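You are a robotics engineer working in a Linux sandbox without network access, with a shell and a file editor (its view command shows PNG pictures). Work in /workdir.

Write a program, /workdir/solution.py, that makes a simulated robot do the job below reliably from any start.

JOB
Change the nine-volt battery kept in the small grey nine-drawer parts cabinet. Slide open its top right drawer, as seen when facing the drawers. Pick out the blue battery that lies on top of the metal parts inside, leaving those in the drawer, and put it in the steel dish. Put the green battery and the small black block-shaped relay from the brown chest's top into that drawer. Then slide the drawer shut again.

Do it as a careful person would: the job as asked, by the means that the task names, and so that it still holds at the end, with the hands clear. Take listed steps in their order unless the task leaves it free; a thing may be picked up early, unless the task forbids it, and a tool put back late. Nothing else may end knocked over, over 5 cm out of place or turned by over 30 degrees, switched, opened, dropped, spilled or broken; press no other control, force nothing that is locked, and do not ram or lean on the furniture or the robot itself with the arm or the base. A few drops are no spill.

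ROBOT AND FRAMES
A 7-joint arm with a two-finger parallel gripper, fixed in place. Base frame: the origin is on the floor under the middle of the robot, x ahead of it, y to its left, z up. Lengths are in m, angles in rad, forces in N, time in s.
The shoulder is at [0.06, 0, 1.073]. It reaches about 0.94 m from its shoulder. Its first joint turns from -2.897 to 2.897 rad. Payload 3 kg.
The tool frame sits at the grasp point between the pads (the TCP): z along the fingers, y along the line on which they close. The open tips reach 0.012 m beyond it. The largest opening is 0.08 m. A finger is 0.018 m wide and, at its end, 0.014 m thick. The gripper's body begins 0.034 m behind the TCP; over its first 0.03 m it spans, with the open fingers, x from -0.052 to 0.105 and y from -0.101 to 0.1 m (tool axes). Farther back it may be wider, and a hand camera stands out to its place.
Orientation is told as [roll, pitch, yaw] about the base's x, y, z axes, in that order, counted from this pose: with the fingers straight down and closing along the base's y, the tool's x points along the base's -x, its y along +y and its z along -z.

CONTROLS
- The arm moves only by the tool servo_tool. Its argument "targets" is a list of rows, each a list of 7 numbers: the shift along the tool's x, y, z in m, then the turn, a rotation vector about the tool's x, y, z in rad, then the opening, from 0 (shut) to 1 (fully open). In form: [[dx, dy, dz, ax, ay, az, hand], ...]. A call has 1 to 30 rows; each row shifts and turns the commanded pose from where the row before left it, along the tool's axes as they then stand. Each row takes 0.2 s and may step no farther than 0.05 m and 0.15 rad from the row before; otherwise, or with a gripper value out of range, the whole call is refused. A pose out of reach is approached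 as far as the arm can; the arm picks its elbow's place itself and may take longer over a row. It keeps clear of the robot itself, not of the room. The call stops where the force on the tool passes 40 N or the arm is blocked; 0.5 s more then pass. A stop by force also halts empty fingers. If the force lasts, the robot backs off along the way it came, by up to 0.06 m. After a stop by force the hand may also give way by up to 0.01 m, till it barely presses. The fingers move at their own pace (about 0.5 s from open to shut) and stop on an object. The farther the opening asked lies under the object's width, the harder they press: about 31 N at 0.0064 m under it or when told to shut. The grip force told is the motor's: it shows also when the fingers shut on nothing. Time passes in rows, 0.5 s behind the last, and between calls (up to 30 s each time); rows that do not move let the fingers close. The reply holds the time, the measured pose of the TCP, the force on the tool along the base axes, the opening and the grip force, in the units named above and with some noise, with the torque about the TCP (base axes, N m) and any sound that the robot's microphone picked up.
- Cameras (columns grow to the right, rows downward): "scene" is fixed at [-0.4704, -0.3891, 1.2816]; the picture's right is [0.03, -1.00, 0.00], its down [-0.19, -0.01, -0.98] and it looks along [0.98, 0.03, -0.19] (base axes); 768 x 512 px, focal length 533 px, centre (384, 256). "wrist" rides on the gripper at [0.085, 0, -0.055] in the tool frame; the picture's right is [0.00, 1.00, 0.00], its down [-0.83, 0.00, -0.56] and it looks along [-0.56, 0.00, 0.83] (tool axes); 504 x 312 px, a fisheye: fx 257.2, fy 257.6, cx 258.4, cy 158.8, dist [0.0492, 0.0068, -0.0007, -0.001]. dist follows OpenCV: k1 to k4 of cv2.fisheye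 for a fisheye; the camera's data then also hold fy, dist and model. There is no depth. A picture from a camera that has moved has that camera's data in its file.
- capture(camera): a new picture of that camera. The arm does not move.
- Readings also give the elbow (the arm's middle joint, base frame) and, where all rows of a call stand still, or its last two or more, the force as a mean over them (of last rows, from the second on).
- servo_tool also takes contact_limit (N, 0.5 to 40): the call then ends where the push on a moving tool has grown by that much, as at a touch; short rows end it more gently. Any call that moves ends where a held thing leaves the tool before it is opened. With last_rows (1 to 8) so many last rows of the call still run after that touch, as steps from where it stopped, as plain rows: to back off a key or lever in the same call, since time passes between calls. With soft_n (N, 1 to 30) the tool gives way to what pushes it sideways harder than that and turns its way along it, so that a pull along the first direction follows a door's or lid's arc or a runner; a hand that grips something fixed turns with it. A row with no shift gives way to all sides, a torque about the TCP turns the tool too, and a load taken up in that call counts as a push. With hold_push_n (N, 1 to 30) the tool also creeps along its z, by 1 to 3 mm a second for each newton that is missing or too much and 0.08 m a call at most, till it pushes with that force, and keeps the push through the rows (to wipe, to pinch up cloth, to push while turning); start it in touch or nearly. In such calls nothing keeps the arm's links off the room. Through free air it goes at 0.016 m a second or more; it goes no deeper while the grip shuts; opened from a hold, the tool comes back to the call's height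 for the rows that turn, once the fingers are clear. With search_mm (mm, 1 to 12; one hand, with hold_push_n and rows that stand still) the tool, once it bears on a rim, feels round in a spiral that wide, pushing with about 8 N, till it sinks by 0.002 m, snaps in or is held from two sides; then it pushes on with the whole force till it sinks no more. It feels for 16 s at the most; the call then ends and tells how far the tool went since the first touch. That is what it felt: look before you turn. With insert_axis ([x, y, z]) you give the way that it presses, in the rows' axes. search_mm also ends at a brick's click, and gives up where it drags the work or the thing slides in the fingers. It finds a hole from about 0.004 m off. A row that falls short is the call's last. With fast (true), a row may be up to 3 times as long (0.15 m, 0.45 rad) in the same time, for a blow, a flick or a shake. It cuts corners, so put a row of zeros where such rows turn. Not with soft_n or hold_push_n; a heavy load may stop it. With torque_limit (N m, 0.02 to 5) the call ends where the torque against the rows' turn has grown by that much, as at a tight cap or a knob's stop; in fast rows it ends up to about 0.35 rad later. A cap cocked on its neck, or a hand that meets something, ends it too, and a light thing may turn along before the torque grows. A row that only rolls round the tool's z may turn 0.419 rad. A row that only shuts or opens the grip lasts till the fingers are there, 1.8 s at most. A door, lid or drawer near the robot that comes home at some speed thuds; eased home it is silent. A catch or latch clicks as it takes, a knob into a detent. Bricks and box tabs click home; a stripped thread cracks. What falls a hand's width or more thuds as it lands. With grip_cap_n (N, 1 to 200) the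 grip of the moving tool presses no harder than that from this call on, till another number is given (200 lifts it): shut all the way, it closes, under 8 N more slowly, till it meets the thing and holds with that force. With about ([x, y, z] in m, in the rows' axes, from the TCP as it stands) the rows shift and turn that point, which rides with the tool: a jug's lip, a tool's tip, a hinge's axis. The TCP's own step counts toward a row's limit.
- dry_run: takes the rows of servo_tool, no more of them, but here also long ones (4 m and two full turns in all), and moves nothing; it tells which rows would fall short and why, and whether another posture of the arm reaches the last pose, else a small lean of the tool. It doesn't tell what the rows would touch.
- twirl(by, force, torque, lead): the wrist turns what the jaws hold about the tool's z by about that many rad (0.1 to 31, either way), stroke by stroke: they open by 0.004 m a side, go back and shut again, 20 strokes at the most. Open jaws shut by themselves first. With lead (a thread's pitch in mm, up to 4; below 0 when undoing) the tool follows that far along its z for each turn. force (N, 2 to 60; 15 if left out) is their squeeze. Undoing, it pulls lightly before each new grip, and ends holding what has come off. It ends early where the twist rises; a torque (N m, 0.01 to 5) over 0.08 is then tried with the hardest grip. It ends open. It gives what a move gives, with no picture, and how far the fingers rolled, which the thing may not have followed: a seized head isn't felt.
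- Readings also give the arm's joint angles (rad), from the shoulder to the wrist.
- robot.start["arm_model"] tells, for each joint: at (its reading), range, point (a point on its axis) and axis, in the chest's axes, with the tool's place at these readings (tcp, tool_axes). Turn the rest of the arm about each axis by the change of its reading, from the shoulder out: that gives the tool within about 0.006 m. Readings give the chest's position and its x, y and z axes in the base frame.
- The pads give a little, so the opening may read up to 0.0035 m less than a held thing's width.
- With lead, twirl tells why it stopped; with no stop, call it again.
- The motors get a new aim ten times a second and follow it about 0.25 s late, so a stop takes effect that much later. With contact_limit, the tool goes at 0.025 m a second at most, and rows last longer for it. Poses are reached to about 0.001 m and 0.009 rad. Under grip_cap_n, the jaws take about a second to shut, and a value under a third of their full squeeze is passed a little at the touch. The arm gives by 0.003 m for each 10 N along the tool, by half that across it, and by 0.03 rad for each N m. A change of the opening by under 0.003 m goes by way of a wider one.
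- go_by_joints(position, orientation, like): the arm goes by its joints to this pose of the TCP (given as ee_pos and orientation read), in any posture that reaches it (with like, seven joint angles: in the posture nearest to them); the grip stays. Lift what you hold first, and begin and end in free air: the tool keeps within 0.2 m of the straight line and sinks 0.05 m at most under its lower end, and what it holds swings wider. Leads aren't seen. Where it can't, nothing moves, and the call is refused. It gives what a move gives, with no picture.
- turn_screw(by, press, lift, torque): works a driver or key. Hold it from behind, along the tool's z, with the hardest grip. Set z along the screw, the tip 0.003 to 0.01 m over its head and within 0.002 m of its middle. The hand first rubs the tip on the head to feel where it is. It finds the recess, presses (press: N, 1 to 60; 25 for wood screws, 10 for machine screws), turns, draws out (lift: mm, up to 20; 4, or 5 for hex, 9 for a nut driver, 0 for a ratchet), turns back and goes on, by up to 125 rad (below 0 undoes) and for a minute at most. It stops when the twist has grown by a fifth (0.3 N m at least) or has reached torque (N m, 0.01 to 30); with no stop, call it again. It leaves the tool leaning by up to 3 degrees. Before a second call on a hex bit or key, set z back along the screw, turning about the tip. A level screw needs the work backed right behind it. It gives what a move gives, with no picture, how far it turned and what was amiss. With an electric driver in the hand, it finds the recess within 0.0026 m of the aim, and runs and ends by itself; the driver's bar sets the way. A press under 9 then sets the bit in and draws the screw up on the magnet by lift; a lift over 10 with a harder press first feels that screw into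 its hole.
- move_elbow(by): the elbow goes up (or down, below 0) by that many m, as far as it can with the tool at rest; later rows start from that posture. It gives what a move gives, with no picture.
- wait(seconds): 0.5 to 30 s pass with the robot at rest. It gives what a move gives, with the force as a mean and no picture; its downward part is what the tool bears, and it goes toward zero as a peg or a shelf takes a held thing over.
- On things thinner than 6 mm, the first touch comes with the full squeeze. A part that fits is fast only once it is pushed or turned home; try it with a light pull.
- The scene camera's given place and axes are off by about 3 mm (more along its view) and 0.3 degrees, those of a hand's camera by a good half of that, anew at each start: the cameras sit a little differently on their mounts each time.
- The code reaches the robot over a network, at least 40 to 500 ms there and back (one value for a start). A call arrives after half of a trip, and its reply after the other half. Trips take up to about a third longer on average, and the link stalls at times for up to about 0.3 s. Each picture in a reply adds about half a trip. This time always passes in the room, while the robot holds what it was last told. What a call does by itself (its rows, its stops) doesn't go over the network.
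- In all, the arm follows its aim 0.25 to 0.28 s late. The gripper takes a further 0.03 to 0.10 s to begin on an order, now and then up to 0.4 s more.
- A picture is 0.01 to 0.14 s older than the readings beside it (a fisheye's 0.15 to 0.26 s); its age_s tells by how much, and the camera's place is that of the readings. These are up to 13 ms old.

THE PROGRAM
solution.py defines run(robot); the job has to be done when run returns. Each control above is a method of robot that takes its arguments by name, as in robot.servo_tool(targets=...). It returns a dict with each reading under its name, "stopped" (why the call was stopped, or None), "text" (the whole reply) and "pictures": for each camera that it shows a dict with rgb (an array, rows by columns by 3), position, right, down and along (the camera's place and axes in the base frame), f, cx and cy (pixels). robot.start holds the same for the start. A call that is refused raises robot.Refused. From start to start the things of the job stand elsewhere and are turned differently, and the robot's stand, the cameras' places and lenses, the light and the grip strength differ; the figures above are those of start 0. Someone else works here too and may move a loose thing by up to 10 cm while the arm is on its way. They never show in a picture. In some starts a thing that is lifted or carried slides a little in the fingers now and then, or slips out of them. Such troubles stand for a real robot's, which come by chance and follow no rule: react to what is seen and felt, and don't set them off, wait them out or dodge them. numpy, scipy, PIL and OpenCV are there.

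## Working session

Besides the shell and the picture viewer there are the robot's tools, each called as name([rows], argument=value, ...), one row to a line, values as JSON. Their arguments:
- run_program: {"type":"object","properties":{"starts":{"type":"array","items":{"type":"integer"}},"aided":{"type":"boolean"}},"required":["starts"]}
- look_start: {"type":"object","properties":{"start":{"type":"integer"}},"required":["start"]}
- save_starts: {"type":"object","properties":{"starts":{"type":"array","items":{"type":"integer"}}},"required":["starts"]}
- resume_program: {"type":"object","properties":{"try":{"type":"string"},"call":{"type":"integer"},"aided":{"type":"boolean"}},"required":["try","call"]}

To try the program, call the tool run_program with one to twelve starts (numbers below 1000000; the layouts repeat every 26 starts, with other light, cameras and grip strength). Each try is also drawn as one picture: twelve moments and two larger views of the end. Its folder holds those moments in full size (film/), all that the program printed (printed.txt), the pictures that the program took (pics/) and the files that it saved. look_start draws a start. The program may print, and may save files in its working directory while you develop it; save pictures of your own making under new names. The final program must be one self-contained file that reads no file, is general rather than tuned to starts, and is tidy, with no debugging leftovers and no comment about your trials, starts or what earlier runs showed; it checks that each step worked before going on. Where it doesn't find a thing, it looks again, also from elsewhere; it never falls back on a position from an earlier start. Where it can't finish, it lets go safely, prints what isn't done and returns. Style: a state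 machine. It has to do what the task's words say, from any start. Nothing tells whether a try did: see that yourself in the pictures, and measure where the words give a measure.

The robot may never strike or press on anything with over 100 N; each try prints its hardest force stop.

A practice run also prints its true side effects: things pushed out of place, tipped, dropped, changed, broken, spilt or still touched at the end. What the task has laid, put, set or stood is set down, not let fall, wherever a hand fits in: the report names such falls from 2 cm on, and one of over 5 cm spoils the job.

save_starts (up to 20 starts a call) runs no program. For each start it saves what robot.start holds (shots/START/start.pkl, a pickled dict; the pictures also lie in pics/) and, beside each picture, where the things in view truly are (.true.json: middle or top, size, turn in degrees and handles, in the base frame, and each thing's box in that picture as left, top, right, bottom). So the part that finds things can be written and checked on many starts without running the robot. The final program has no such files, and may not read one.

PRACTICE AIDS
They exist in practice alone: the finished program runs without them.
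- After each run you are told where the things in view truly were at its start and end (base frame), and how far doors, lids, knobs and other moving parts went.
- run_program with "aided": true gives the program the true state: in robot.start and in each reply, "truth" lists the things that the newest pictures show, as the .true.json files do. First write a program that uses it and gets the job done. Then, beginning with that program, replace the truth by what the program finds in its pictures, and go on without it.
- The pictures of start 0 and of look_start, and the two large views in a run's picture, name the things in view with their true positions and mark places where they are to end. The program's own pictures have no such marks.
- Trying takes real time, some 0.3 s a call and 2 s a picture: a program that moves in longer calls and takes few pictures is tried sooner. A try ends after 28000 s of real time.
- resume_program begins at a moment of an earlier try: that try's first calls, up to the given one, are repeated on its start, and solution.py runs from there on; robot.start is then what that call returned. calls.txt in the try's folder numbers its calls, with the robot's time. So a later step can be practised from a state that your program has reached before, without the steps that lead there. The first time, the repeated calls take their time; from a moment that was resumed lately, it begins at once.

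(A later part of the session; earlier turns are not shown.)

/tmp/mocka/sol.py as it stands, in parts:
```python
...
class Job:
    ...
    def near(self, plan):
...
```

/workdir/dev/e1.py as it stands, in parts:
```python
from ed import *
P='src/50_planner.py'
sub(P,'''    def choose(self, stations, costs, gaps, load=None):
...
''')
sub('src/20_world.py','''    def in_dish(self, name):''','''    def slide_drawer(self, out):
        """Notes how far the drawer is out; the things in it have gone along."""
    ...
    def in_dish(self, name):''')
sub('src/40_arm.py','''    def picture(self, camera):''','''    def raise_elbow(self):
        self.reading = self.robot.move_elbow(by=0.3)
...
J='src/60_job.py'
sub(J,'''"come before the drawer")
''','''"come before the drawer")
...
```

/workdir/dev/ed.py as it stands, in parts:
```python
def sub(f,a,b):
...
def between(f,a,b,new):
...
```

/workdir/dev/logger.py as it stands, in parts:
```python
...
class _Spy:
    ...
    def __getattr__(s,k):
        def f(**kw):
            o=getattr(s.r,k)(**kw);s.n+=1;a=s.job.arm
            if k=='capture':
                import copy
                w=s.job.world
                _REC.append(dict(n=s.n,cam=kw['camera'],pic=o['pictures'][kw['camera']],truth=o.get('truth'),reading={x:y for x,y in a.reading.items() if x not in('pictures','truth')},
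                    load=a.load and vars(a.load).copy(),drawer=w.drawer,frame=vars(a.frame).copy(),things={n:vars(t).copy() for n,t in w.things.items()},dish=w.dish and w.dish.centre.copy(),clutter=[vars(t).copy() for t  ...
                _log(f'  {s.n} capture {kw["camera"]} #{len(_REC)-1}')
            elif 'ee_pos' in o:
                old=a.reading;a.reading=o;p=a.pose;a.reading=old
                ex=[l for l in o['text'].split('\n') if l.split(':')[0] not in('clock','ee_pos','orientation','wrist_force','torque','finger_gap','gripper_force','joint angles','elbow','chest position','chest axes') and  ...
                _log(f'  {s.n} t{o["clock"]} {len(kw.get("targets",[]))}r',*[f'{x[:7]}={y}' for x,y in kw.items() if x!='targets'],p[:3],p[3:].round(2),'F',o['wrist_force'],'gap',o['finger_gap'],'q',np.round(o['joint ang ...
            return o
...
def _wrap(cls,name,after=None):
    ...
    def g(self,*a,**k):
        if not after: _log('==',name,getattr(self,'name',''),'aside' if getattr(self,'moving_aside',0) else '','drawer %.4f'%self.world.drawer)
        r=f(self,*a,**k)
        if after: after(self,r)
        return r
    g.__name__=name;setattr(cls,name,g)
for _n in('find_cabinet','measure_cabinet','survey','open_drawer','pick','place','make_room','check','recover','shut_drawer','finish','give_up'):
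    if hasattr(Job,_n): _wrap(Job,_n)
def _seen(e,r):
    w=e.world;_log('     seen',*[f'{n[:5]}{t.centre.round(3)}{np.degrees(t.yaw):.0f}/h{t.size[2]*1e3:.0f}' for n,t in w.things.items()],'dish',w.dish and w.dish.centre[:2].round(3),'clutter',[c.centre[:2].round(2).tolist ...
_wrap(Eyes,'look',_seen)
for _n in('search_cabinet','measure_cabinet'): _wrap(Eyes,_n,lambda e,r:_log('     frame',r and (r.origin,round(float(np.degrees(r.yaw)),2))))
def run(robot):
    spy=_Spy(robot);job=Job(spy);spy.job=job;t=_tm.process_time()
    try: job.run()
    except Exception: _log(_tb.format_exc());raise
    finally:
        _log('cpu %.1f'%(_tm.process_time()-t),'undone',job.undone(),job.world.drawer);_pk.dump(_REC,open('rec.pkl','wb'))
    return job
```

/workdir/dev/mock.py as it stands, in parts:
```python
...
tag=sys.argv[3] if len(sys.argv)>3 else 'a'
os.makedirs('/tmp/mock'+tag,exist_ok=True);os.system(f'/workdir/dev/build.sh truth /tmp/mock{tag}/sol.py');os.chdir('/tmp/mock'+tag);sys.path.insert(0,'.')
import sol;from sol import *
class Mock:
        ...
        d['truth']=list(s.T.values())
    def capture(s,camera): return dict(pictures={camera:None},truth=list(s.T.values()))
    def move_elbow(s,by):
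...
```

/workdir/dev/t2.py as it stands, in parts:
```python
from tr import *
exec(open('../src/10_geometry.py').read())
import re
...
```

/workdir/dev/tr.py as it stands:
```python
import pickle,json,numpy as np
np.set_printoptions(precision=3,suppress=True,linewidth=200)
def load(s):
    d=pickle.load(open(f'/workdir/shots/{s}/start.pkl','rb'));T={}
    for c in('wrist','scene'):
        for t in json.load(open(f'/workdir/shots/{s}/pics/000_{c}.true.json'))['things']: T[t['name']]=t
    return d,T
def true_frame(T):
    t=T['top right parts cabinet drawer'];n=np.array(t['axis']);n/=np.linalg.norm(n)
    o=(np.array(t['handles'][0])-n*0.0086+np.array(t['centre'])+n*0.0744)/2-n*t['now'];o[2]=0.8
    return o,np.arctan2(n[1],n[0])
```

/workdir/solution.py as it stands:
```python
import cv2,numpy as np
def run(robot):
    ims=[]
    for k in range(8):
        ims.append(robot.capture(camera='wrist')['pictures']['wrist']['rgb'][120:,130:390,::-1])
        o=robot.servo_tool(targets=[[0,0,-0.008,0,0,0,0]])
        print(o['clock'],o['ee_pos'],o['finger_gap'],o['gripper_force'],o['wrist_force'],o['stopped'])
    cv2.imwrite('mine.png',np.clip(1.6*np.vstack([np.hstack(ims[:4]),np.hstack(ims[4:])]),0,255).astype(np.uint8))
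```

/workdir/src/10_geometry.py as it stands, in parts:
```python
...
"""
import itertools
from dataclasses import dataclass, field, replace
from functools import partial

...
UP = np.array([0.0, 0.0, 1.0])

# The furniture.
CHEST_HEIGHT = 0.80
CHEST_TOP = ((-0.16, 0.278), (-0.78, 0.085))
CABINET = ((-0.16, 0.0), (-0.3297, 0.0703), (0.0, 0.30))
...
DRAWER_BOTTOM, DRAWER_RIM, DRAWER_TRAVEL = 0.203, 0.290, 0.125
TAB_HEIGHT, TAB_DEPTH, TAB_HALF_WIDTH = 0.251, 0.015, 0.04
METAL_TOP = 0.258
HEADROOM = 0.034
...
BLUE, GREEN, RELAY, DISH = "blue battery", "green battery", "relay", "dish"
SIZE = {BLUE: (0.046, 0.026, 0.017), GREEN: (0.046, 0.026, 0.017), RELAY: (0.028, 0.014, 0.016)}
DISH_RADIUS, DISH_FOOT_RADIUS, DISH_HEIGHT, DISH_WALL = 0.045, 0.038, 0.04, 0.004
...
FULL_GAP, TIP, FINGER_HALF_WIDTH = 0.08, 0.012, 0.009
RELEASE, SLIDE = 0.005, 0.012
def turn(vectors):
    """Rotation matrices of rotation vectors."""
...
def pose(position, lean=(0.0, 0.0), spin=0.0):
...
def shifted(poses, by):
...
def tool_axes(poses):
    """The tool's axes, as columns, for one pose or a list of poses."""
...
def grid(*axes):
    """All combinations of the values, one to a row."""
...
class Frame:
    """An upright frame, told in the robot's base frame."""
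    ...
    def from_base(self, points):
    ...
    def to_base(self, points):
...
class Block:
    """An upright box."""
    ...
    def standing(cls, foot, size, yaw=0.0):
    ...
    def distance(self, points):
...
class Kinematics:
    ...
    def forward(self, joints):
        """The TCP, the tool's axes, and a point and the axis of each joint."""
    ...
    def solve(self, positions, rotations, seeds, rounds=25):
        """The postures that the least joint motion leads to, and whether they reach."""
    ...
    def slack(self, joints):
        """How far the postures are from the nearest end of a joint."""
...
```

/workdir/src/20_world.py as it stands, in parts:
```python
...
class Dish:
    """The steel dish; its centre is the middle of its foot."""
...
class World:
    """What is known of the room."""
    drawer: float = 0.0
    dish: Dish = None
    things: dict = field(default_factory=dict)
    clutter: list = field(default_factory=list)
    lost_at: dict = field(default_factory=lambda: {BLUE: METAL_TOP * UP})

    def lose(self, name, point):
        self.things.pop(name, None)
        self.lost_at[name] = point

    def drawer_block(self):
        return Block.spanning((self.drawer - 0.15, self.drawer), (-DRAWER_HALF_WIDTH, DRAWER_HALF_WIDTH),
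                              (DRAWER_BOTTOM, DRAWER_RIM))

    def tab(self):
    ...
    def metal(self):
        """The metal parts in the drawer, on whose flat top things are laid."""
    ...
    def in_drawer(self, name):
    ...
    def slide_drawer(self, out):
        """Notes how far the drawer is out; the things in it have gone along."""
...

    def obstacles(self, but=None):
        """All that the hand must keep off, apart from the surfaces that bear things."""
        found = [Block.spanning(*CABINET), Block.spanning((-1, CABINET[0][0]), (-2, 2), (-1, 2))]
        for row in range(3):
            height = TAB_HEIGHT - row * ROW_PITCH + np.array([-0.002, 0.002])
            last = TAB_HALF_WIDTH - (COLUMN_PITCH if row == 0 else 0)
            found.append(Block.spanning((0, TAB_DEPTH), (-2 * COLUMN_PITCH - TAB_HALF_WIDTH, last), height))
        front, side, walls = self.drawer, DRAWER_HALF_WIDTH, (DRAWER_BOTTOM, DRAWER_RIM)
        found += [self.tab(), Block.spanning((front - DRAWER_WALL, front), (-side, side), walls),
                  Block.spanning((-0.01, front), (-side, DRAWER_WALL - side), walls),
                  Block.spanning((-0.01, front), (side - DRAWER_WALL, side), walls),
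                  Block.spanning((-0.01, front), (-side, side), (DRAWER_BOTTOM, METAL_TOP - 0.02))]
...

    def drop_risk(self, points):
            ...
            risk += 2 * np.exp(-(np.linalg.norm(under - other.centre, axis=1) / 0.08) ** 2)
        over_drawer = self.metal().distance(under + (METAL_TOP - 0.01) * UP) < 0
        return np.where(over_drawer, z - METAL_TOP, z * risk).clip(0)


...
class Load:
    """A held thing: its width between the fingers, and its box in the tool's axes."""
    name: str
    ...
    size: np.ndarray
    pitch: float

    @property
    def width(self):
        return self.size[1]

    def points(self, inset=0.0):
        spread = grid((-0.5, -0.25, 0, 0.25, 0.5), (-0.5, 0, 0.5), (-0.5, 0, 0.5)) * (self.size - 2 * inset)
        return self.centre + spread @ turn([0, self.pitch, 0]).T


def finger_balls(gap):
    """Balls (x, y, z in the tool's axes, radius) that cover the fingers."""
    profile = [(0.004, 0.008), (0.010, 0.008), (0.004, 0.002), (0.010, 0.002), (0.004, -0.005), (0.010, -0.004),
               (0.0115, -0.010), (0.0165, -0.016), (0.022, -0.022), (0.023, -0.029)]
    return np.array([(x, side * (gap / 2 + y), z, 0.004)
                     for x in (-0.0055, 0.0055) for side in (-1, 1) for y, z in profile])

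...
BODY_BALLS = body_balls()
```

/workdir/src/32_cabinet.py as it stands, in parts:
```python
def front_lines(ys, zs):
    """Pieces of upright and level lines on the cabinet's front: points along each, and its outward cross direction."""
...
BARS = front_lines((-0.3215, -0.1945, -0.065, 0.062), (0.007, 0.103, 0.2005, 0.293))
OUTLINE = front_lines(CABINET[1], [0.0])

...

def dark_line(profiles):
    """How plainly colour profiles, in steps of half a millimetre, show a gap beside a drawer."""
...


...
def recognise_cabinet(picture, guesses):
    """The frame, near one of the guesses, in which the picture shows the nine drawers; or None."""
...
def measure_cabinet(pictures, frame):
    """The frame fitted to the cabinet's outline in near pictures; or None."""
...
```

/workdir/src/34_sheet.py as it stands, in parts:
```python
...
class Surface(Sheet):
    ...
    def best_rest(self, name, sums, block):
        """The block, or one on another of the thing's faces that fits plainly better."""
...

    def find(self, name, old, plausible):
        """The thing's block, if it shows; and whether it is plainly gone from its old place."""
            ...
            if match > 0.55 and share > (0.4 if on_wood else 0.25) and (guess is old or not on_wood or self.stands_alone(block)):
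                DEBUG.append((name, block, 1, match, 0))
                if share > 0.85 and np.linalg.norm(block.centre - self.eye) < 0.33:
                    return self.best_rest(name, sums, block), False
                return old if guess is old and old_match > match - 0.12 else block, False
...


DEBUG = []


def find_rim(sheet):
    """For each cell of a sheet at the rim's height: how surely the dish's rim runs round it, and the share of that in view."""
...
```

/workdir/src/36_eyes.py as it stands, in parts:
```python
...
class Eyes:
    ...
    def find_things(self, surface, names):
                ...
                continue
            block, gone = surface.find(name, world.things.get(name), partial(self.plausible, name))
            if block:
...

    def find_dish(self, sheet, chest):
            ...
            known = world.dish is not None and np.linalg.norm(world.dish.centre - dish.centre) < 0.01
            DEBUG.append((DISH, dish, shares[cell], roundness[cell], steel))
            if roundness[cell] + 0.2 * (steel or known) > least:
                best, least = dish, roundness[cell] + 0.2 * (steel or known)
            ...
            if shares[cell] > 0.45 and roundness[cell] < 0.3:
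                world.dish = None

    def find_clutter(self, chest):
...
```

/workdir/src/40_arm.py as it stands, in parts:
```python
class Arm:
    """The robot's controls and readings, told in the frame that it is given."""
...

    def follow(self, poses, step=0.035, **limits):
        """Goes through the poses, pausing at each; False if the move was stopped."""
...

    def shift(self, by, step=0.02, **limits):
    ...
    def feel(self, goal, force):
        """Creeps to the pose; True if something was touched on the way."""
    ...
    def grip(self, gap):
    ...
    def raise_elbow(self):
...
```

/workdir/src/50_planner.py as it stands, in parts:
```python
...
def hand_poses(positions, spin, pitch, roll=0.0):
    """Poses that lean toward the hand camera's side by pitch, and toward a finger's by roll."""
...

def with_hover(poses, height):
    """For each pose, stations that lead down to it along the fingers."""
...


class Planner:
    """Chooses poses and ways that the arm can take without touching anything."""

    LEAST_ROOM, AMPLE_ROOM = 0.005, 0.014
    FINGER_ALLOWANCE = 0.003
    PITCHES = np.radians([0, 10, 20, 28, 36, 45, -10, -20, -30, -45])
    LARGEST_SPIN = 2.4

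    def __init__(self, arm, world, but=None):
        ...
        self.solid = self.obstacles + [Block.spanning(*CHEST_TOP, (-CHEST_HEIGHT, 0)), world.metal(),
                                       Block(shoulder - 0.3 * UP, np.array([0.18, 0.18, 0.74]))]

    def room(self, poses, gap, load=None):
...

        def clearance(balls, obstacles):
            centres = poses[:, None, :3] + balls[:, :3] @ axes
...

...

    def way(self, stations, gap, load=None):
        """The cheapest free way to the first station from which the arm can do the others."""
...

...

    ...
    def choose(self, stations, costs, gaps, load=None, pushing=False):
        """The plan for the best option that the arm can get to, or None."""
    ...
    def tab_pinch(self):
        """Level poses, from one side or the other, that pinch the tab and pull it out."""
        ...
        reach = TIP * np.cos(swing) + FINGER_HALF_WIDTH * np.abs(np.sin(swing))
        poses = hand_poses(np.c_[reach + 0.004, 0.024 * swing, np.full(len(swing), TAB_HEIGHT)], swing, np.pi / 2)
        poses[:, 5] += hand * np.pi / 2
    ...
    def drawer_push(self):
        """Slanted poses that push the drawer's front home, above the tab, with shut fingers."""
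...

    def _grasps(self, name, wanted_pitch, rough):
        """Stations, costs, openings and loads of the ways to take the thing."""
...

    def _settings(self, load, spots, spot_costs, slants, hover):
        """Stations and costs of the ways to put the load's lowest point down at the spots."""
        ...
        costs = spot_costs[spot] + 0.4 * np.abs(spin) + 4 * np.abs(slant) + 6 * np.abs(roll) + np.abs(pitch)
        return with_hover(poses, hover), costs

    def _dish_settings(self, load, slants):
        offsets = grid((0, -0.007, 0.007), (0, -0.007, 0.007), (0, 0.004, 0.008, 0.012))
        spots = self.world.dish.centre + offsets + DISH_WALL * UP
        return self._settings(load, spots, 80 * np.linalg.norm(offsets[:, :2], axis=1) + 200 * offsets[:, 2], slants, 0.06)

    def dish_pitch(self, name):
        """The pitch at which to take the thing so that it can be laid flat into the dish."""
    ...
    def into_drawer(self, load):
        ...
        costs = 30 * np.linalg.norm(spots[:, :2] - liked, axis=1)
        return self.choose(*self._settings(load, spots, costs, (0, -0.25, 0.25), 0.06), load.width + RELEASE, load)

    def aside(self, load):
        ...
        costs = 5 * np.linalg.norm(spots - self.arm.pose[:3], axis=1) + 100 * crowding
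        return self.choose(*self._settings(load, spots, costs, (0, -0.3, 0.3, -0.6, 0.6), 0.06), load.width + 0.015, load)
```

```bash
cd /workdir && cat > src/60_job.py <<'E'


class Setback(Exception):
    """A step didn't work."""


class Slip(Exception):
    """The held thing has left the fingers."""


class Job:
    """The state machine: each state is a method that returns the next state."""

    SURVEY = [((0.215, y, 0.17), 0.13) for y in (-0.04, -0.22, -0.40)]
    LOOKOUTS = SURVEY + [((0.215, y, 0.14), 0.13) for y in (0.08, -0.58)] + [((0.10, y, 0.17), 0.0) for y in (-0.18, -0.32, -0.48)]
    OVER_DRAWER = ((0.085, 0.0, 0.335), 0.0)
    OVER_CHEST, BEFORE_DRAWERS = ((0.20, -0.12, 0.42), 0.3), ((0.12, -0.05, 0.27), 0.5)
    MOST_STEPS, MOST_SETBACKS = 200, 7

    def __init__(self, robot):
        self.robot, self.arm, self.world = robot, Arm(robot), World()
        self.eyes = Eyes(self.arm, self.world)
        self.name = None
        self.moving_aside = False
        self.put_aside, self.setbacks = Counter(), Counter()

    def run(self):
        state = self.find_cabinet
        for _ in range(self.MOST_STEPS):
            try:
                state = state()
            except Slip:
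                print(f"The {self.name} slipped out of the fingers.")
                state = self.find_slipped
            except (Setback, self.robot.Refused) as reason:
                print(f"Setback: {reason}.")
                state = self.recover
            if not state:
                break
        self.let_go()
        self.report()

    # States

    def find_cabinet(self):
        """Finds the cabinet from afar; if it doesn't show, the hand moves and looks round too."""
        arm = self.arm
        pictures = [self.robot.start["pictures"]["scene"]] if not self.setbacks else []
        for spin in (0.0, -1.0, 2.0, -1.0, 0.0):
            for picture in pictures:
                frame = recognise_cabinet(picture, cabinet_guesses(picture))
                if frame:
                    arm.frame = frame
                    return self.measure
            arm.follow([arm.pose + pose((0, 0, -0.05 * spin), spin=spin)])
            pictures = [self.eyes.picture(), arm.picture("scene")]
        raise Setback("the cabinet isn't to be seen")

    def measure(self):
        """Measures the cabinet's place with the hand's camera, from above and then from near."""
        arm, pictures = self.arm, []
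        for lookout in (self.OVER_CHEST, self.BEFORE_DRAWERS):
            self.travel(self.planner().lookout(*lookout), "look at the cabinet")
            pictures.append(self.eyes.picture())
            frame = recognise_cabinet(pictures[0], frames_round(arm.frame)) if len(pictures) == 1 else arm.frame
            frame = frame and measure_cabinet(pictures, frame)
            if not frame:
                raise Setback("the cabinet isn't where it seemed to be")
            arm.frame = frame
        return self.survey

    def survey(self):
        """Looks over the chest's top while the drawer hides nothing."""
        self.name = DRAWER
        for lookout in self.SURVEY:
            self.look_from(lookout)
        for name in (DISH, GREEN, RELAY):
            self.search(name)
        return self.choose_step

    def choose_step(self):
        world = self.world
        wanted = [name for name in world.undone() if self.setbacks[name] < self.MOST_SETBACKS]
        if not wanted:
            return self.finish if world.drawer < SHUT else self.shut_drawer
        self.name = wanted[0]
        if world.drawer > OPEN or self.name == BLUE and world.last_place(BLUE)[2] < DRAWER_BOTTOM:
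            return self.pick
        for self.name in wanted:
            if self.name in world.things and not world.in_drawer(self.name) and not self.put_aside[self.name]:
                plan = Planner(self.arm, replace(world, drawer=DRAWER_TRAVEL + 0.006), self.name).grasp(self.name)
                if not (plan and plan.load.firm):
                    return self.pick
        return self.open_drawer

    def open_drawer(self):
        """Feels for the drawer's front, pinches the tab and pulls it to its stop."""
        arm, world, self.name = self.arm, self.world, DRAWER
        self.travel(self.planner().lookout((world.drawer + 0.09, 0, DRAWER_RIM), 0.3), "come before the drawer")
        arm.raise_elbow()
        plan = self.travel(self.planner().tab_pinch(), "reach the drawer's tab")
        front = shifted(plan.stations[1], (-Planner.TAB_CLEARANCE, 0, 0))
        touched = arm.feel(shifted(front, (-0.02, 0, 0)), 3)
        error = arm.pose[0] - front[0]
        arm.shift((0.0015, 0, 0))
        arm.grip(0)
        if touched and 0.001 < arm.gap < 0.007:
            if world.drawer < SHUT:
                arm.frame = Frame(arm.frame.to_base((error, 0, 0)), arm.frame.yaw)
            else:
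                world.slide_drawer(world.drawer + error)
            start = arm.pose[0]
            arm.shift((DRAWER_TRAVEL - world.drawer - 0.002, 0, 0), 0.005, contact_limit=12 + 3 * self.setbacks[DRAWER])
            world.slide_drawer(world.drawer + arm.pose[0] - start)
        arm.grip(plan.gap)
        arm.shift((0.022, 0, 0))
        if world.drawer < OPEN:
            raise Setback("the drawer didn't come out")
        self.look_from(self.OVER_DRAWER)
        arm.raise_elbow()
        return self.choose_step

    def pick(self):
        """Closes in on the thing, looking again after each move, and takes it."""
        arm, world, name = self.arm, self.world, self.name
        if name == BLUE:
            self.search(DISH)
        pitch = self.planner(name).dish_pitch(name) if name == BLUE else 0.0
        plan = self.close_in(name, lambda: self.planner(name).grasp(name, pitch))
        if not plan:
            return self.make_room
        hover, grasp = plan.stations[[0, -1]]
        arm.feel(grasp, 3)
        if arm.is_at(grasp, 0.004):
            arm.grip(0)
            if np.abs(np.subtract(SIZE[name], arm.gap)).min() < 0.004:
                arm.load = replace(plan.load, size=np.array([plan.load.size[0], arm.gap, plan.load.size[2]]))
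            else:
                arm.grip(plan.gap)
        world.lose(name, grasp[:3])
        self.move([hover], 0.015)
        if not arm.load:
            world.tumbled.add(name)
            raise Setback(f"the fingers didn't get hold of the {name}")
        self.moving_aside = not (arm.load.firm or self.put_aside[name] > 1) or name != BLUE and world.drawer < OPEN
        return self.place

    def place(self):
        """Carries the thing to its place, lowers it till it bears, and lets go."""
        arm, world, name, load = self.arm, self.world, self.name, self.arm.load
        target, planning, floor, beyond = ((None, Planner.aside, 0.0, 0.008) if self.moving_aside else
                                           (DISH, Planner.into_dish, DISH_WALL, 0.001) if name == BLUE else
                                           (None, Planner.into_drawer, METAL_TOP, 0.008))
        plan = self.close_in(target, lambda: planning(self.planner(), load))
        if not plan:
            raise Setback(f"the arm has no way to put the {name} down")
        hover, low = plan.stations[[0, -1]]
        arm.feel(shifted(low, -beyond * UP), 2.5)
        self.check_load()
        if arm.pose[2] > low[2] + SLIDE + 0.003:
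            self.move([hover], 0.01)
            raise Setback(f"something is in the way of the {name}")
        world.things[name] = load.resting(arm.pose, floor)
        arm.grip(plan.gap)
        arm.load = None
        self.put_aside[name] += self.moving_aside
        self.move([hover], 0.01)
        return self.check

    def check(self):
        """Looks whether the thing lies where it was put."""
        self.eyes.look()
        if self.world.last_place(self.name)[2] > DRAWER_BOTTOM or self.name not in self.eyes.seen:
            self.look_from(self.lookouts_for(self.name)[0])
        self.search(self.name)
        hindered = self.name == BLUE and self.moving_aside and self.setbacks[BLUE]
        return self.make_room if hindered else self.choose_step

    def make_room(self):
        """Pushes the drawer in for a while if it keeps the hand from a thing on the chest."""
        if self.world.drawer < SHUT or self.world.in_drawer(self.name) or not self.setbacks[self.name]:
            raise Setback(f"the hand has no room for the {self.name}")
        self.push_drawer()
        return self.pick

    def find_slipped(self):
        self.eyes.look()
        self.search(self.name)
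        return self.choose_step

    def recover(self):
        """Brings the arm to an easy posture at a new place, and looks from there."""
        arm = self.arm
        self.setbacks[self.name] += 1
        count = self.setbacks[self.name]
        if count > self.MOST_SETBACKS + 2 * bool(arm.load):
            return None
        if self.name is None:
            return self.find_cabinet
        lookouts = self.lookouts_for(None if arm.load else self.name)
        self.look_from(lookouts[(count - 1) % 3])
        arm.raise_elbow()
        self.moving_aside = self.moving_aside or count % 3 == 0 or count >= self.MOST_SETBACKS
        return self.place if arm.load else self.choose_step

    def shut_drawer(self):
        """If the drawer sticks, it is opened again to see whether something stands up in it."""
        self.name = DRAWER
        self.push_drawer()
        if self.world.drawer < SHUT:
            return self.finish
        if self.setbacks[DRAWER] and GREEN not in self.world.tumbled:
            self.world.tumbled.add(GREEN)
            return self.open_drawer
        raise Setback("the drawer doesn't go home")

    def finish(self):
        """Moves clear and has a last look at the dish."""
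        undone = self.world.undone()
        self.look_from(self.lookouts_for(DISH)[0])
        return None if self.world.undone() == undone else self.choose_step

    # Steps that the states share

    def planner(self, but=None):
        return Planner(self.arm, self.world, but)

    def check_load(self):
        arm = self.arm
        if arm.load and arm.gap < 0.008:
            self.world.drop(arm.load.name, arm.pose[:3])
            arm.load = None
            raise Slip

    def move(self, poses, step):
        self.arm.follow(poses, step)
        self.check_load()
        if not self.arm.is_at(poses[-1], 0.012):
            raise Setback("the arm was stopped on its way")

    def travel(self, plan, purpose):
        if not plan:
            raise Setback(f"the arm has no way to {purpose}")
        if not self.arm.load:
            self.arm.opening = plan.gap
        self.move(plan.way, 0.025 if self.arm.load else 0.035)
        return plan

    def close_in(self, target, planning):
        """Plans, goes and looks till a look no longer changes the plan much; None if there is no plan."""
        for looks in range(6):
            if target:
                self.search(target)
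            plan = planning()
            if not plan:
                return None
            settled = looks and self.arm.is_at(plan.stations[0], 0.015 if looks < 4 else 0.1)
            self.travel(plan, "go on")
            if settled:
                return plan
            self.eyes.look()
        raise Setback("the looks don't agree with each other")

    def look_from(self, lookout):
        plan = self.planner().lookout(*lookout)
        if plan:
            self.travel(plan, "look round")
        self.eyes.look()

    def lookouts_for(self, name):
        """All lookouts, those nearest to where the thing was last (or to the hand) first."""
        place = self.world.last_place(name, self.arm.pose[:3])
        lookouts = self.LOOKOUTS + [self.OVER_DRAWER] * bool(self.world.drawer > OPEN)
        return sorted(lookouts, key=lambda lookout: np.linalg.norm((lookout[0] - place - 0.1 * UP) * [0.5, 1, 1]))

    def search(self, name):
        """Looks from one place after another till the thing's place is known."""
        lookouts = self.lookouts_for(name)
        while not self.world.knows(name):
            if not lookouts:
                raise Setback(f"the {name} isn't to be seen")
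            self.look_from(lookouts.pop(0))

    def push_drawer(self):
        arm = self.arm
        home = self.travel(self.planner().drawer_push(), "reach the drawer's front").stations[-1]
        arm.follow([shifted(home, (-0.008, 0, 0))], 0.004, contact_limit=9 + 2 * self.setbacks[DRAWER])
        self.world.slide_drawer(max(0.0, arm.pose[0] - home[0]))
        arm.shift((0.03, 0, 0.005))

    def let_go(self):
        """Lowers a thing that is still held till it bears, and leaves it there."""
        arm = self.arm
        if arm.load:
            start = arm.pose
            arm.feel(shifted(start, -start[2] * UP), 2.5)
            arm.grip(arm.gap + RELEASE)
            arm.follow([start], 0.015)

    def report(self):
        left = [f"the {name} isn't in the {DISH if name == BLUE else DRAWER}" for name in self.world.undone()]
        if self.world.drawer >= SHUT:
            left.append("the drawer isn't shut")
        print("Not done: " + "; ".join(left) + "." if left else "Done.")


def run(robot):
    Job(robot).run()
E
cat > /tmp/p.py <<'E'
import sys;sys.path.insert(0,'/workdir/dev')
from ed import *
g='src/10_geometry.py'
sub(g,'import itertools\n','import itertools\nfrom collections import Counter\n')
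sub(g,'TAB_HEIGHT, TAB_DEPTH','SHUT, OPEN = 0.004, DRAWER_TRAVEL - 0.015\nTAB_HEIGHT, TAB_DEPTH')
sub(g,'# The furniture.\n','# The furniture.\nDRAWER = "drawer"\n')
w='src/20_world.py'
sub(w,'''    def lose(self, name, point):
        self.things.pop(name, None)
        self.lost_at[name] = point
''','''    def knows(self, name):
        return self.dish if name == DISH else self.things.get(name)

    def last_place(self, name, default=None):
        known = self.knows(name)
        return known.centre if known else self.lost_at.get(name, default)

    def lose(self, name, point):
        self.things.pop(name, None)
        self.lost_at[name] = point

    def drop(self, name, point):
        """Notes that the thing fell from this point; it may now lie on any of its faces."""
        self.lose(name, np.r_[point[:2], METAL_TOP if self.over_metal(point) else 0])
        self.tumbled.add(name)

    def over_metal(self, points):
        return (self.metal().distance(points * [1, 1, 0] + (METAL_TOP - 0.01) * UP) < 0) & (points[..., 2] > DRAWER_BOTTOM)
''')
sub(w,'''METAL_TOP * UP})
''','''METAL_TOP * UP})
    tumbled: set = field(default_factory=set)
''')
sub(w,'''        over_drawer = self.metal().distance(under + (METAL_TOP - 0.01) * UP) < 0
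        return np.where(over_drawer, z''','''        return np.where(self.over_metal(points), z''')
sub(w,'''    def obstacles(''','''    def undone(self):
        """The things that don't yet lie where they belong, in the job's order."""
        def stowed(name):
            return self.in_drawer(name) and self.things[name].size[2] < HEADROOM

        return [name for name in SIZE if not (self.in_dish if name == BLUE else stowed)(name)]

    def obstacles(''')
sub(w,'''    """A held thing: its width between the fingers, and its box in the tool's axes."""''','''    """A held thing's box in the tool's axes, and whether the hold is good for a long carry."""''')
sub(w,'''    pitch: float

''','''    pitch: float
    firm: bool = True

''')
sub(w,'''turn([0, self.pitch, 0]).T
''','''turn([0, self.pitch, 0]).T

    def resting(self, hand, floor):
        """The thing as it lies on a floor when it is let go at this pose of the hand."""
        axes = tool_axes(hand)
        level = abs((axes @ turn([0, self.pitch, 0]))[2, 2]) > 0.7
        x, y, _ = hand[:3] + axes @ self.centre
        return Block.standing([x, y, floor], self.size if level else self.size[::-1], np.arctan2(axes[0, 1], -axes[1, 1]))
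''')
c='src/32_cabinet.py'
sub(c,'''def dark_line(''','''def frames_round(frame):
    return [Frame(frame.to_base(offset), frame.yaw) for offset in grid((-0.05, 0, 0.05), np.linspace(-0.13, 0.13, 7), [0])]


def dark_line(''')
sub(c,'OUTLINE = front_lines(CABINET[1], [0.0])','OUTLINE = front_lines(CABINET[1], [-0.0035])')
s='src/34_sheet.py'
sub(s,'def find(self, name, old, plausible):','def find(self, name, old, plausible, tumbled):')
sub(s,'return self.best_rest(name, sums, block), False','return self.best_rest(name, sums, block) if tumbled else block, False')
sub(s,'                DEBUG.append((name, block, 1, match, 0))\n','')
sub(s,'DEBUG = []\n\n\n','')
e='src/36_eyes.py'
sub(e,'partial(self.plausible, name))','partial(self.plausible, name), name in world.tumbled)')
sub(e,'            DEBUG.append((DISH, dish, shares[cell], roundness[cell], steel))\n','')
sub(e,'''                world.dish = None
''','''                world.lost_at[DISH], world.dish = world.dish.centre, None
''')
a='src/40_arm.py'
sub(a,'''    def follow(''','''    def is_at(self, goal, tolerance):
        """Whether the hand is at the pose; a radian counts as much as five centimetres."""
        return np.abs((goal - self.pose) * [1, 1, 1, 0.05, 0.05, 0.05]).max() < tolerance

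    def follow(''')
p='src/50_planner.py'
sub(p,'FINGER_ALLOWANCE = 0.003','FINGER_ALLOWANCE, TAB_CLEARANCE = 0.003, 0.004')
sub(p,'reach + 0.004, 0.024','reach + self.TAB_CLEARANCE, 0.024')
sub(p,'np.array([0.18, 0.18, 0.74])','np.array([0.15, 0.15, 0.74])')
between(p,'        def clearance(balls','    def way(self','''        def clearance(balls, obstacles, sunk=0.0):
            centres = poses[:, None, :3] + balls[:, :3] @ axes - sunk * UP
            return np.min([(each.distance(centres) - balls[:, 3]).min(1) for each in obstacles], 0)

        fine = [clearance(finger_balls(gap), self.obstacles)]
        if load:
            fine += [clearance(np.insert(load.points(0.004), 3, 0.005, 1), self.obstacles, sunk) for sunk in (0, SLIDE)]
        return np.minimum(np.min(fine, 0) + self.FINGER_ALLOWANCE, clearance(BODY_BALLS, self.solid))

    def forearm_room(self, joints):
        """The clearance of the wrist and the forearm in each posture."""
        _, _, points, axes = self.arm.kinematics.forward(joints)
        wrist, forearm, side = points[:, 5], axes[:, 4], axes[:, 5]
        links = self.arm.frame.from_base(np.stack(
            [wrist + side * out - forearm * back for out, back in
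             ((0, 0), (0.04, 0), (0.078, 0), (0.07, 0.07), (0.05, 0.14), (0, 0.22), (0, 0.32))], 1))
        return np.min([each.distance(links).min(1) for each in self.solid], 0) - 0.056

    def ease(self, paths, run_up=0):
        """For paths of equal length: the least slack of the joints, or -1 where the arm can't go.

        The first poses, as many as run_up, only lead the joints there and may pass through things.
        """
        kinematics, frame = self.arm.kinematics, self.arm.frame
        joints, ease = self.arm.joints, np.full(len(paths), np.inf)
        needed = min(self.LEAST_ROOM, self.forearm_room(joints[None])[0] - 0.003)
        for number, poses in enumerate(paths.transpose(1, 0, 2)):
            joints, reached = kinematics.solve(frame.to_base(poses[:, :3]), frame.axes @ tool_axes(poses), joints)
            if number >= run_up:
                ease = np.minimum(ease, np.where(reached & (self.forearm_room(joints) > needed), kinematics.slack(joints), -1))
        return ease

''')
between(p,'    def _grasps(','    def _settings(','''    def grasp(self, name, wanted_pitch=0.0):
        """A plan to take the thing, if possible with a firm hold: deep, square and at about the wanted pitch."""
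        thing = self.world.things[name]
        quarter, skew, pitch, roll, along, rise = grid(
            range(4), self.SKEWS, self.PITCHES, (0, -0.14, 0.14), (0, -1, 1), (0, 0.004)).T
        spin = (thing.yaw + quarter * np.pi / 2 + skew + np.pi) % (2 * np.pi) - np.pi
        sizes = np.where(quarter[:, None] % 2, thing.size[[1, 0, 2]], thing.size)
        length, width, height = sizes.T
        along *= 0.2 * length
        span = width / np.cos(skew) + 2 * FINGER_HALF_WIDTH * np.abs(np.tan(skew))
        dip = TIP * np.cos(pitch) + FINGER_HALF_WIDTH * np.abs(np.sin(pitch)) + (span / 2 + 0.02) * np.abs(roll)
        lift = np.maximum(dip + 0.0007, height - 0.012) + rise - height / 2
        poses = hand_poses(thing.centre + np.c_[along * np.cos(spin - skew), along * np.sin(spin - skew), lift],
                           spin, pitch, roll)
        off_pitch = np.abs(np.abs(pitch) - np.pi / 4 if thing.size[2] > HEADROOM else pitch - wanted_pitch)
        firm = (off_pitch < 0.4) & (np.abs(skew) < 0.2) & (roll == 0) & (rise == 0)
        costs = (3 * off_pitch + 6 * np.abs(skew) + 10 * np.abs(roll) + 80 * np.abs(along) + 300 * rise
                 + 0.6 * (width > length) + 3 * ~firm)
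        usable = np.flatnonzero((np.abs(spin) < self.LARGEST_SPIN) & (span < FULL_GAP - 0.01))
        index, (spare, extra) = np.tile(usable, 3), np.repeat([(0.02, 0.013, 0.008), (0, 0.3, 1)], len(usable), 1)
        plan = self.choose(with_hover(poses[index]), costs[index] + extra, np.minimum(span[index] + spare, FULL_GAP).round(3))
        if plan:
            best = index[plan.choice]
            centre = (thing.centre - poses[best, :3]) @ tool_axes(poses[best]) * [1, 0, 1]
            plan.load = Load(name, centre, sizes[best], pitch[best], firm[best])
        return plan

''')
sub(p,'    LARGEST_SPIN = 2.4','    SKEWS = np.radians([0, -10, 10, -22, 22, -34, 34, -45, 45])\n    LARGEST_SPIN = 2.4')
sub(p,'def with_hover(poses, height):','def with_hover(poses, height=0.06):')
sub(p,'slants, hover):','slants):')
sub(p,'with_hover(poses, hover), costs','with_hover(poses), costs')
sub(p,'slants, 0.06)','slants)')
sub(p,'0.25), 0.06)','0.25))')
sub(p,'0.6), 0.06)','0.6))')
E
python /tmp/p.py
cat > dev/truth_eyes.py <<'E'

NAMES={'blue nine-volt battery':BLUE,'green nine-volt battery':GREEN,'black relay':RELAY}
class Eyes:
    def __init__(s,arm,world):
        s.arm,s.world=arm,world;s.seen=set(SIZE)
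        t={t['name']:t for t in arm.robot.start['truth']}['top right parts cabinet drawer'];n=np.array(t['axis']);n/=np.linalg.norm(n)
        o=(np.array(t['handles'][0])-n*0.0086+np.array(t['centre'])+n*0.0744)/2-n*t['now'];o[2]=0.8
        s.F=Frame(o,np.arctan2(n[1],n[0]));s.cl={}
        global cabinet_guesses,recognise_cabinet,measure_cabinet
        cabinet_guesses=recognise_cabinet=measure_cabinet=lambda *a:s.F
    def picture(s): return None
    def look(s):
        o=s.arm.robot.capture(camera='wrist');w=s.world;F=s.arm.frame
        for t in o['truth']:
            n=t['name']
            if 'yaw' not in t or 'centre' not in t: continue
            b=Block(F.from_base(t['centre']),np.array(t['size']),np.radians(t['yaw'])-F.yaw)
            if n in NAMES and not(s.arm.load and s.arm.load.name==NAMES[n]): w.things[NAMES[n]]=b
            elif n=='steel dish': w.dish=Dish(b.centre*[1,1,0])
            elif 'board' in n or 'screwdriver' in n: s.cl[n]=b;w.clutter=list(s.cl.values())
E
cat > dev/build.sh <<'E'
#!/bin/bash
cd /workdir
case $1 in
truth) cat src/*.py dev/truth_eyes.py dev/logger.py > ${2:-solution.py};;
log) cat src/*.py dev/logger.py > ${2:-solution.py};;
final) cat src/*.py > ${2:-solution.py};;
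esac
E
cat > /tmp/p.py <<'E'
import sys;sys.path.insert(0,'/workdir/dev')
from ed import *
l='dev/logger.py'
sub(l,"'measure_cabinet','survey'","'measure','find_slipped','survey'")
between(l,"for _n in('search_cabinet'","def run(robot)","")
sub(l,"'drawer %.4f'%self.world.drawer)","'drawer %.4f'%self.world.drawer,*([self.arm.frame] if name in('measure','survey','shut_drawer') else []))")
sub(l,"f'{n[:5]}{t.centre","f'{n[:5].upper() if n in e.seen else n[:5]}{t.centre")
sub(l,"'dish',w.dish and","'DISH' if DISH in e.seen else 'dish',w.dish and")
sub(l,"drawer=w.drawer,","drawer=w.drawer,tumbled=set(w.tumbled),lost=copy.deepcopy(w.lost_at),")
sub(l,"things={n:vars(t).copy()","things={n:copy.deepcopy(vars(t))")
sub('dev/mock.py',"[:75]","[:200]")
E
python /tmp/p.py; cd dev; (python mock.py 0 13 a > /tmp/ma.txt 2>&1 & python mock.py 13 26 b > /tmp/mb.txt 2>&1; wait); cat /tmp/ma.txt /tmp/mb.txt | cut -c1-330
```

```text
Traceback (most recent call last):
  File "/workdir/dev/mock.py", line 66, in <module>
    with contextlib.redirect_stdout(b): sol.run(m)
                                        ~~~~~~~^^^
  File "/tmp/mocka/sol.py", line 1521, in run
    _log('cpu %.1f'%(_tm.process_time()-t),'undone',job.undone(),job.world.drawer);_pk.dump(_REC,open('rec.pkl','wb'))
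                                                    ^^^^^^^^^^
AttributeError: 'Job' object has no attribute 'undone'
Traceback (most recent call last):
  File "/workdir/dev/mock.py", line 66, in <module>
    with contextlib.redirect_stdout(b): sol.run(m)
                                        ~~~~~~~^^^
  File "/tmp/mockb/sol.py", line 1521, in run
    _log('cpu %.1f'%(_tm.process_time()-t),'undone',job.undone(),job.world.drawer);_pk.dump(_REC,open('rec.pkl','wb'))
                                                    ^^^^^^^^^^
AttributeError: 'Job' object has no attribute 'undone'
```

```bash
cd /workdir/dev; sed -i 's/job.undone()/job.world.undone()/' logger.py; (python mock.py 0 13 a > /tmp/ma.txt 2>&1 & python mock.py 13 26 b > /tmp/mb.txt 2>&1; wait); cat /tmp/ma.txt /tmp/mb.txt | cut -c1-330
```

```text
0 Done.  t119 cpu4 sl0.33 el1.27 gre(l0 s-26 w26) tab35/-55 blu(l0 s0 w26) >(l0 s-15 z7) gre(l0 s0 w26) bla(l0 s89 w14)
1 Done.  t113 cpu4 sl0.66 el1.21 bla(l0 s20 w14) tab-35/55 blu(l0 s-0 w26) >(l0 s0 z7) gre(l0 s-24 w48) bla(l0 s-0 w14)
2 Done.  t118 cpu5 sl0.54 el1.27 bla(l20 s31 w14) tab40/-50 blu(l0 s-0 w26) >(l0 s-0 z7) gre(l0 s-59 w26) bla(l0 s-0 w14)
3 Done.  t115 cpu5 sl0.42 el1.28 bla(l0 s53 w14) tab35/-55 blu(l0 s0 w26) >(l10 s0 z11) gre(l0 s67 w26) bla(l0 s0 w14)
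4 Done.  t97 cpu4 sl0.44 el1.31 tab35/-55 blu(l0 s-0 w26) >(l0 s-0 z7) gre(l0 s4 w48) bla(l20 s-13 w28)
5 Done.  t120 cpu5 sl0.36 el1.19 gre(l20 s-15 w48) tab-40/50 blu(l0 s-0 w26) >(l0 s-15 z7) gre(l0 s90 w26) bla(l0 s-66 w14)
6 Done.  t136 cpu11 sl0.55 el1.28 gre(l0 s-20 w48) bla(l0 s2 w14) tab50/-40 blu(l0 s0 w26) >(l0 s0 z7) gre(l0 s90 w26) bla(l0 s0 w14)
7 Done.  t105 cpu5 sl0.48 el1.29 tab25/-65 blu(l20 s-0 w26) >(l30 s-0 z11) gre(l0 s103 w26) bla(l0 s90 w14)
8 Done.  t133 cpu7 sl0.16 el1.25 gre(l20 s39 w26) tab-40/50 blu(l0 s-0 w26) >(l0 s-30 z7) gre(l0 s10 w26) bla(l22 s-19 w28) bla(l0 s81 w14)
9 Done.  t108 cpu4 sl0.32 el1.25 tab40/-50 blu(l0 s0 w26) >(l0 s-30 z7) gre(l0 s130 w26) bla(l0 s69 w14)
10 Done.  t105 cpu5 sl0.48 el1.24 tab-40/50 blu(l10 s0 w26) >(l10 s0 z7) gre(l0 s133 w26) bla(l0 s48 w14)
11 Done.  t129 cpu6 sl0.49 el1.28 gre(l0 s-8 w48) bla(l0 s-23 w14) tab-40/50 blu(l0 s0 w26) >(l0 s0 z7) gre(l0 s0 w48) bla(l0 s0 w14)
12 Done.  t117 cpu6 sl0.52 el1.11 bla(l20 s9 w14) tab50/-40 blu(l0 s0 w26) >(l0 s-30 z7) gre(l10 s-36 w26) bla(l0 s-0 w14)
13 Done.  t102 cpu7 sl0.51 el1.29 tab50/-40 blu(l0 s0 w26) >(l29 s-30 z17) gre(l0 s56 w26) bla(l10 s-94 w14)
14 Done.  t94 cpu4 sl0.48 el1.32 tab55/-35 blu(l0 s0 w26) >(l0 s0 z7) gre(l0 s-9 w26) bla(l0 s-13 w14)
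15 Done.  t99 cpu4 sl0.40 el1.29 tab50/-40 blu(l10 s-0 w26) >(l20 s0 z11) gre(l0 s56 w26) bla(l0 s39 w14)
16 Done.  t114 cpu4 sl0.57 el1.29 bla(l0 s-39 w14) tab40/-50 blu(l0 s0 w26) >(l0 s0 z7) gre(l0 s-19 w26) bla(l0 s30 w14)
17 Done.  t117 cpu6 sl0.12 el1.32 gre(l20 s34 w48) tab-35/55 blu(l0 s-0 w26) >(l0 s-0 z7) gre(l0 s100 w26) bla(l0 s-11 w28)
18 Done.  t99 cpu5 sl0.53 el1.28 tab40/-50 blu(l10 s0 w26) >(l10 s0 z7) gre(l0 s25 w26) bla(l20 s14 w14)
19 Done.  t118 cpu5 sl0.71 el1.20 gre(l20 s20 w48) tab-40/50 blu(l0 s0 w26) >(l0 s0 z7) gre(l0 s90 w26) bla(l0 s85 w14)
20 Done.  t98 cpu4 sl0.59 el1.27 tab45/-45 blu(l0 s0 w26) >(l0 s0 z7) gre(l10 s-43 w48) bla(l0 s4 w28)
21 Done.  t112 cpu7 sl0.58 el1.25 gre(l10 s4 w26) tab45/-45 blu(l20 s0 w26) >(l20 s0 z7) gre(l0 s0 w26) bla(l20 s-1 w14)
22 Done.  t117 cpu5 sl0.59 el1.28 bla(l0 s-30 w28) tab50/-40 blu(l0 s0 w26) >(l0 s0 z7) gre(l0 s120 w26) bla(l0 s0 w28)
23 Done.  t99 cpu5 sl0.70 el1.17 tab45/-45 blu(l0 s0 w26) >(l0 s-15 z7) gre(l20 s13 w48) bla(l0 s-42 w28)
24 Done.  t116 cpu6 sl0.38 el1.29 bla(l0 s18 w14) tab35/-55 blu(l0 s-0 w26) >(l0 s0 z7) gre(l10 s21 w26) bla(l0 s0 w14)
25 Done.  t101 cpu7 sl0.62 el1.24 tab-40/50 blu(l0 s0 w26) >(l29 s-30 z17) gre(l0 s62 w26) bla(l10 s-15 w28)
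```

```bash
cd /workdir; dev/build.sh log; grep -c truth solution.py; cd dev; nohup python mock.py 26 106 c > /tmp/mc.txt 2>&1 &
```

```text
1
```

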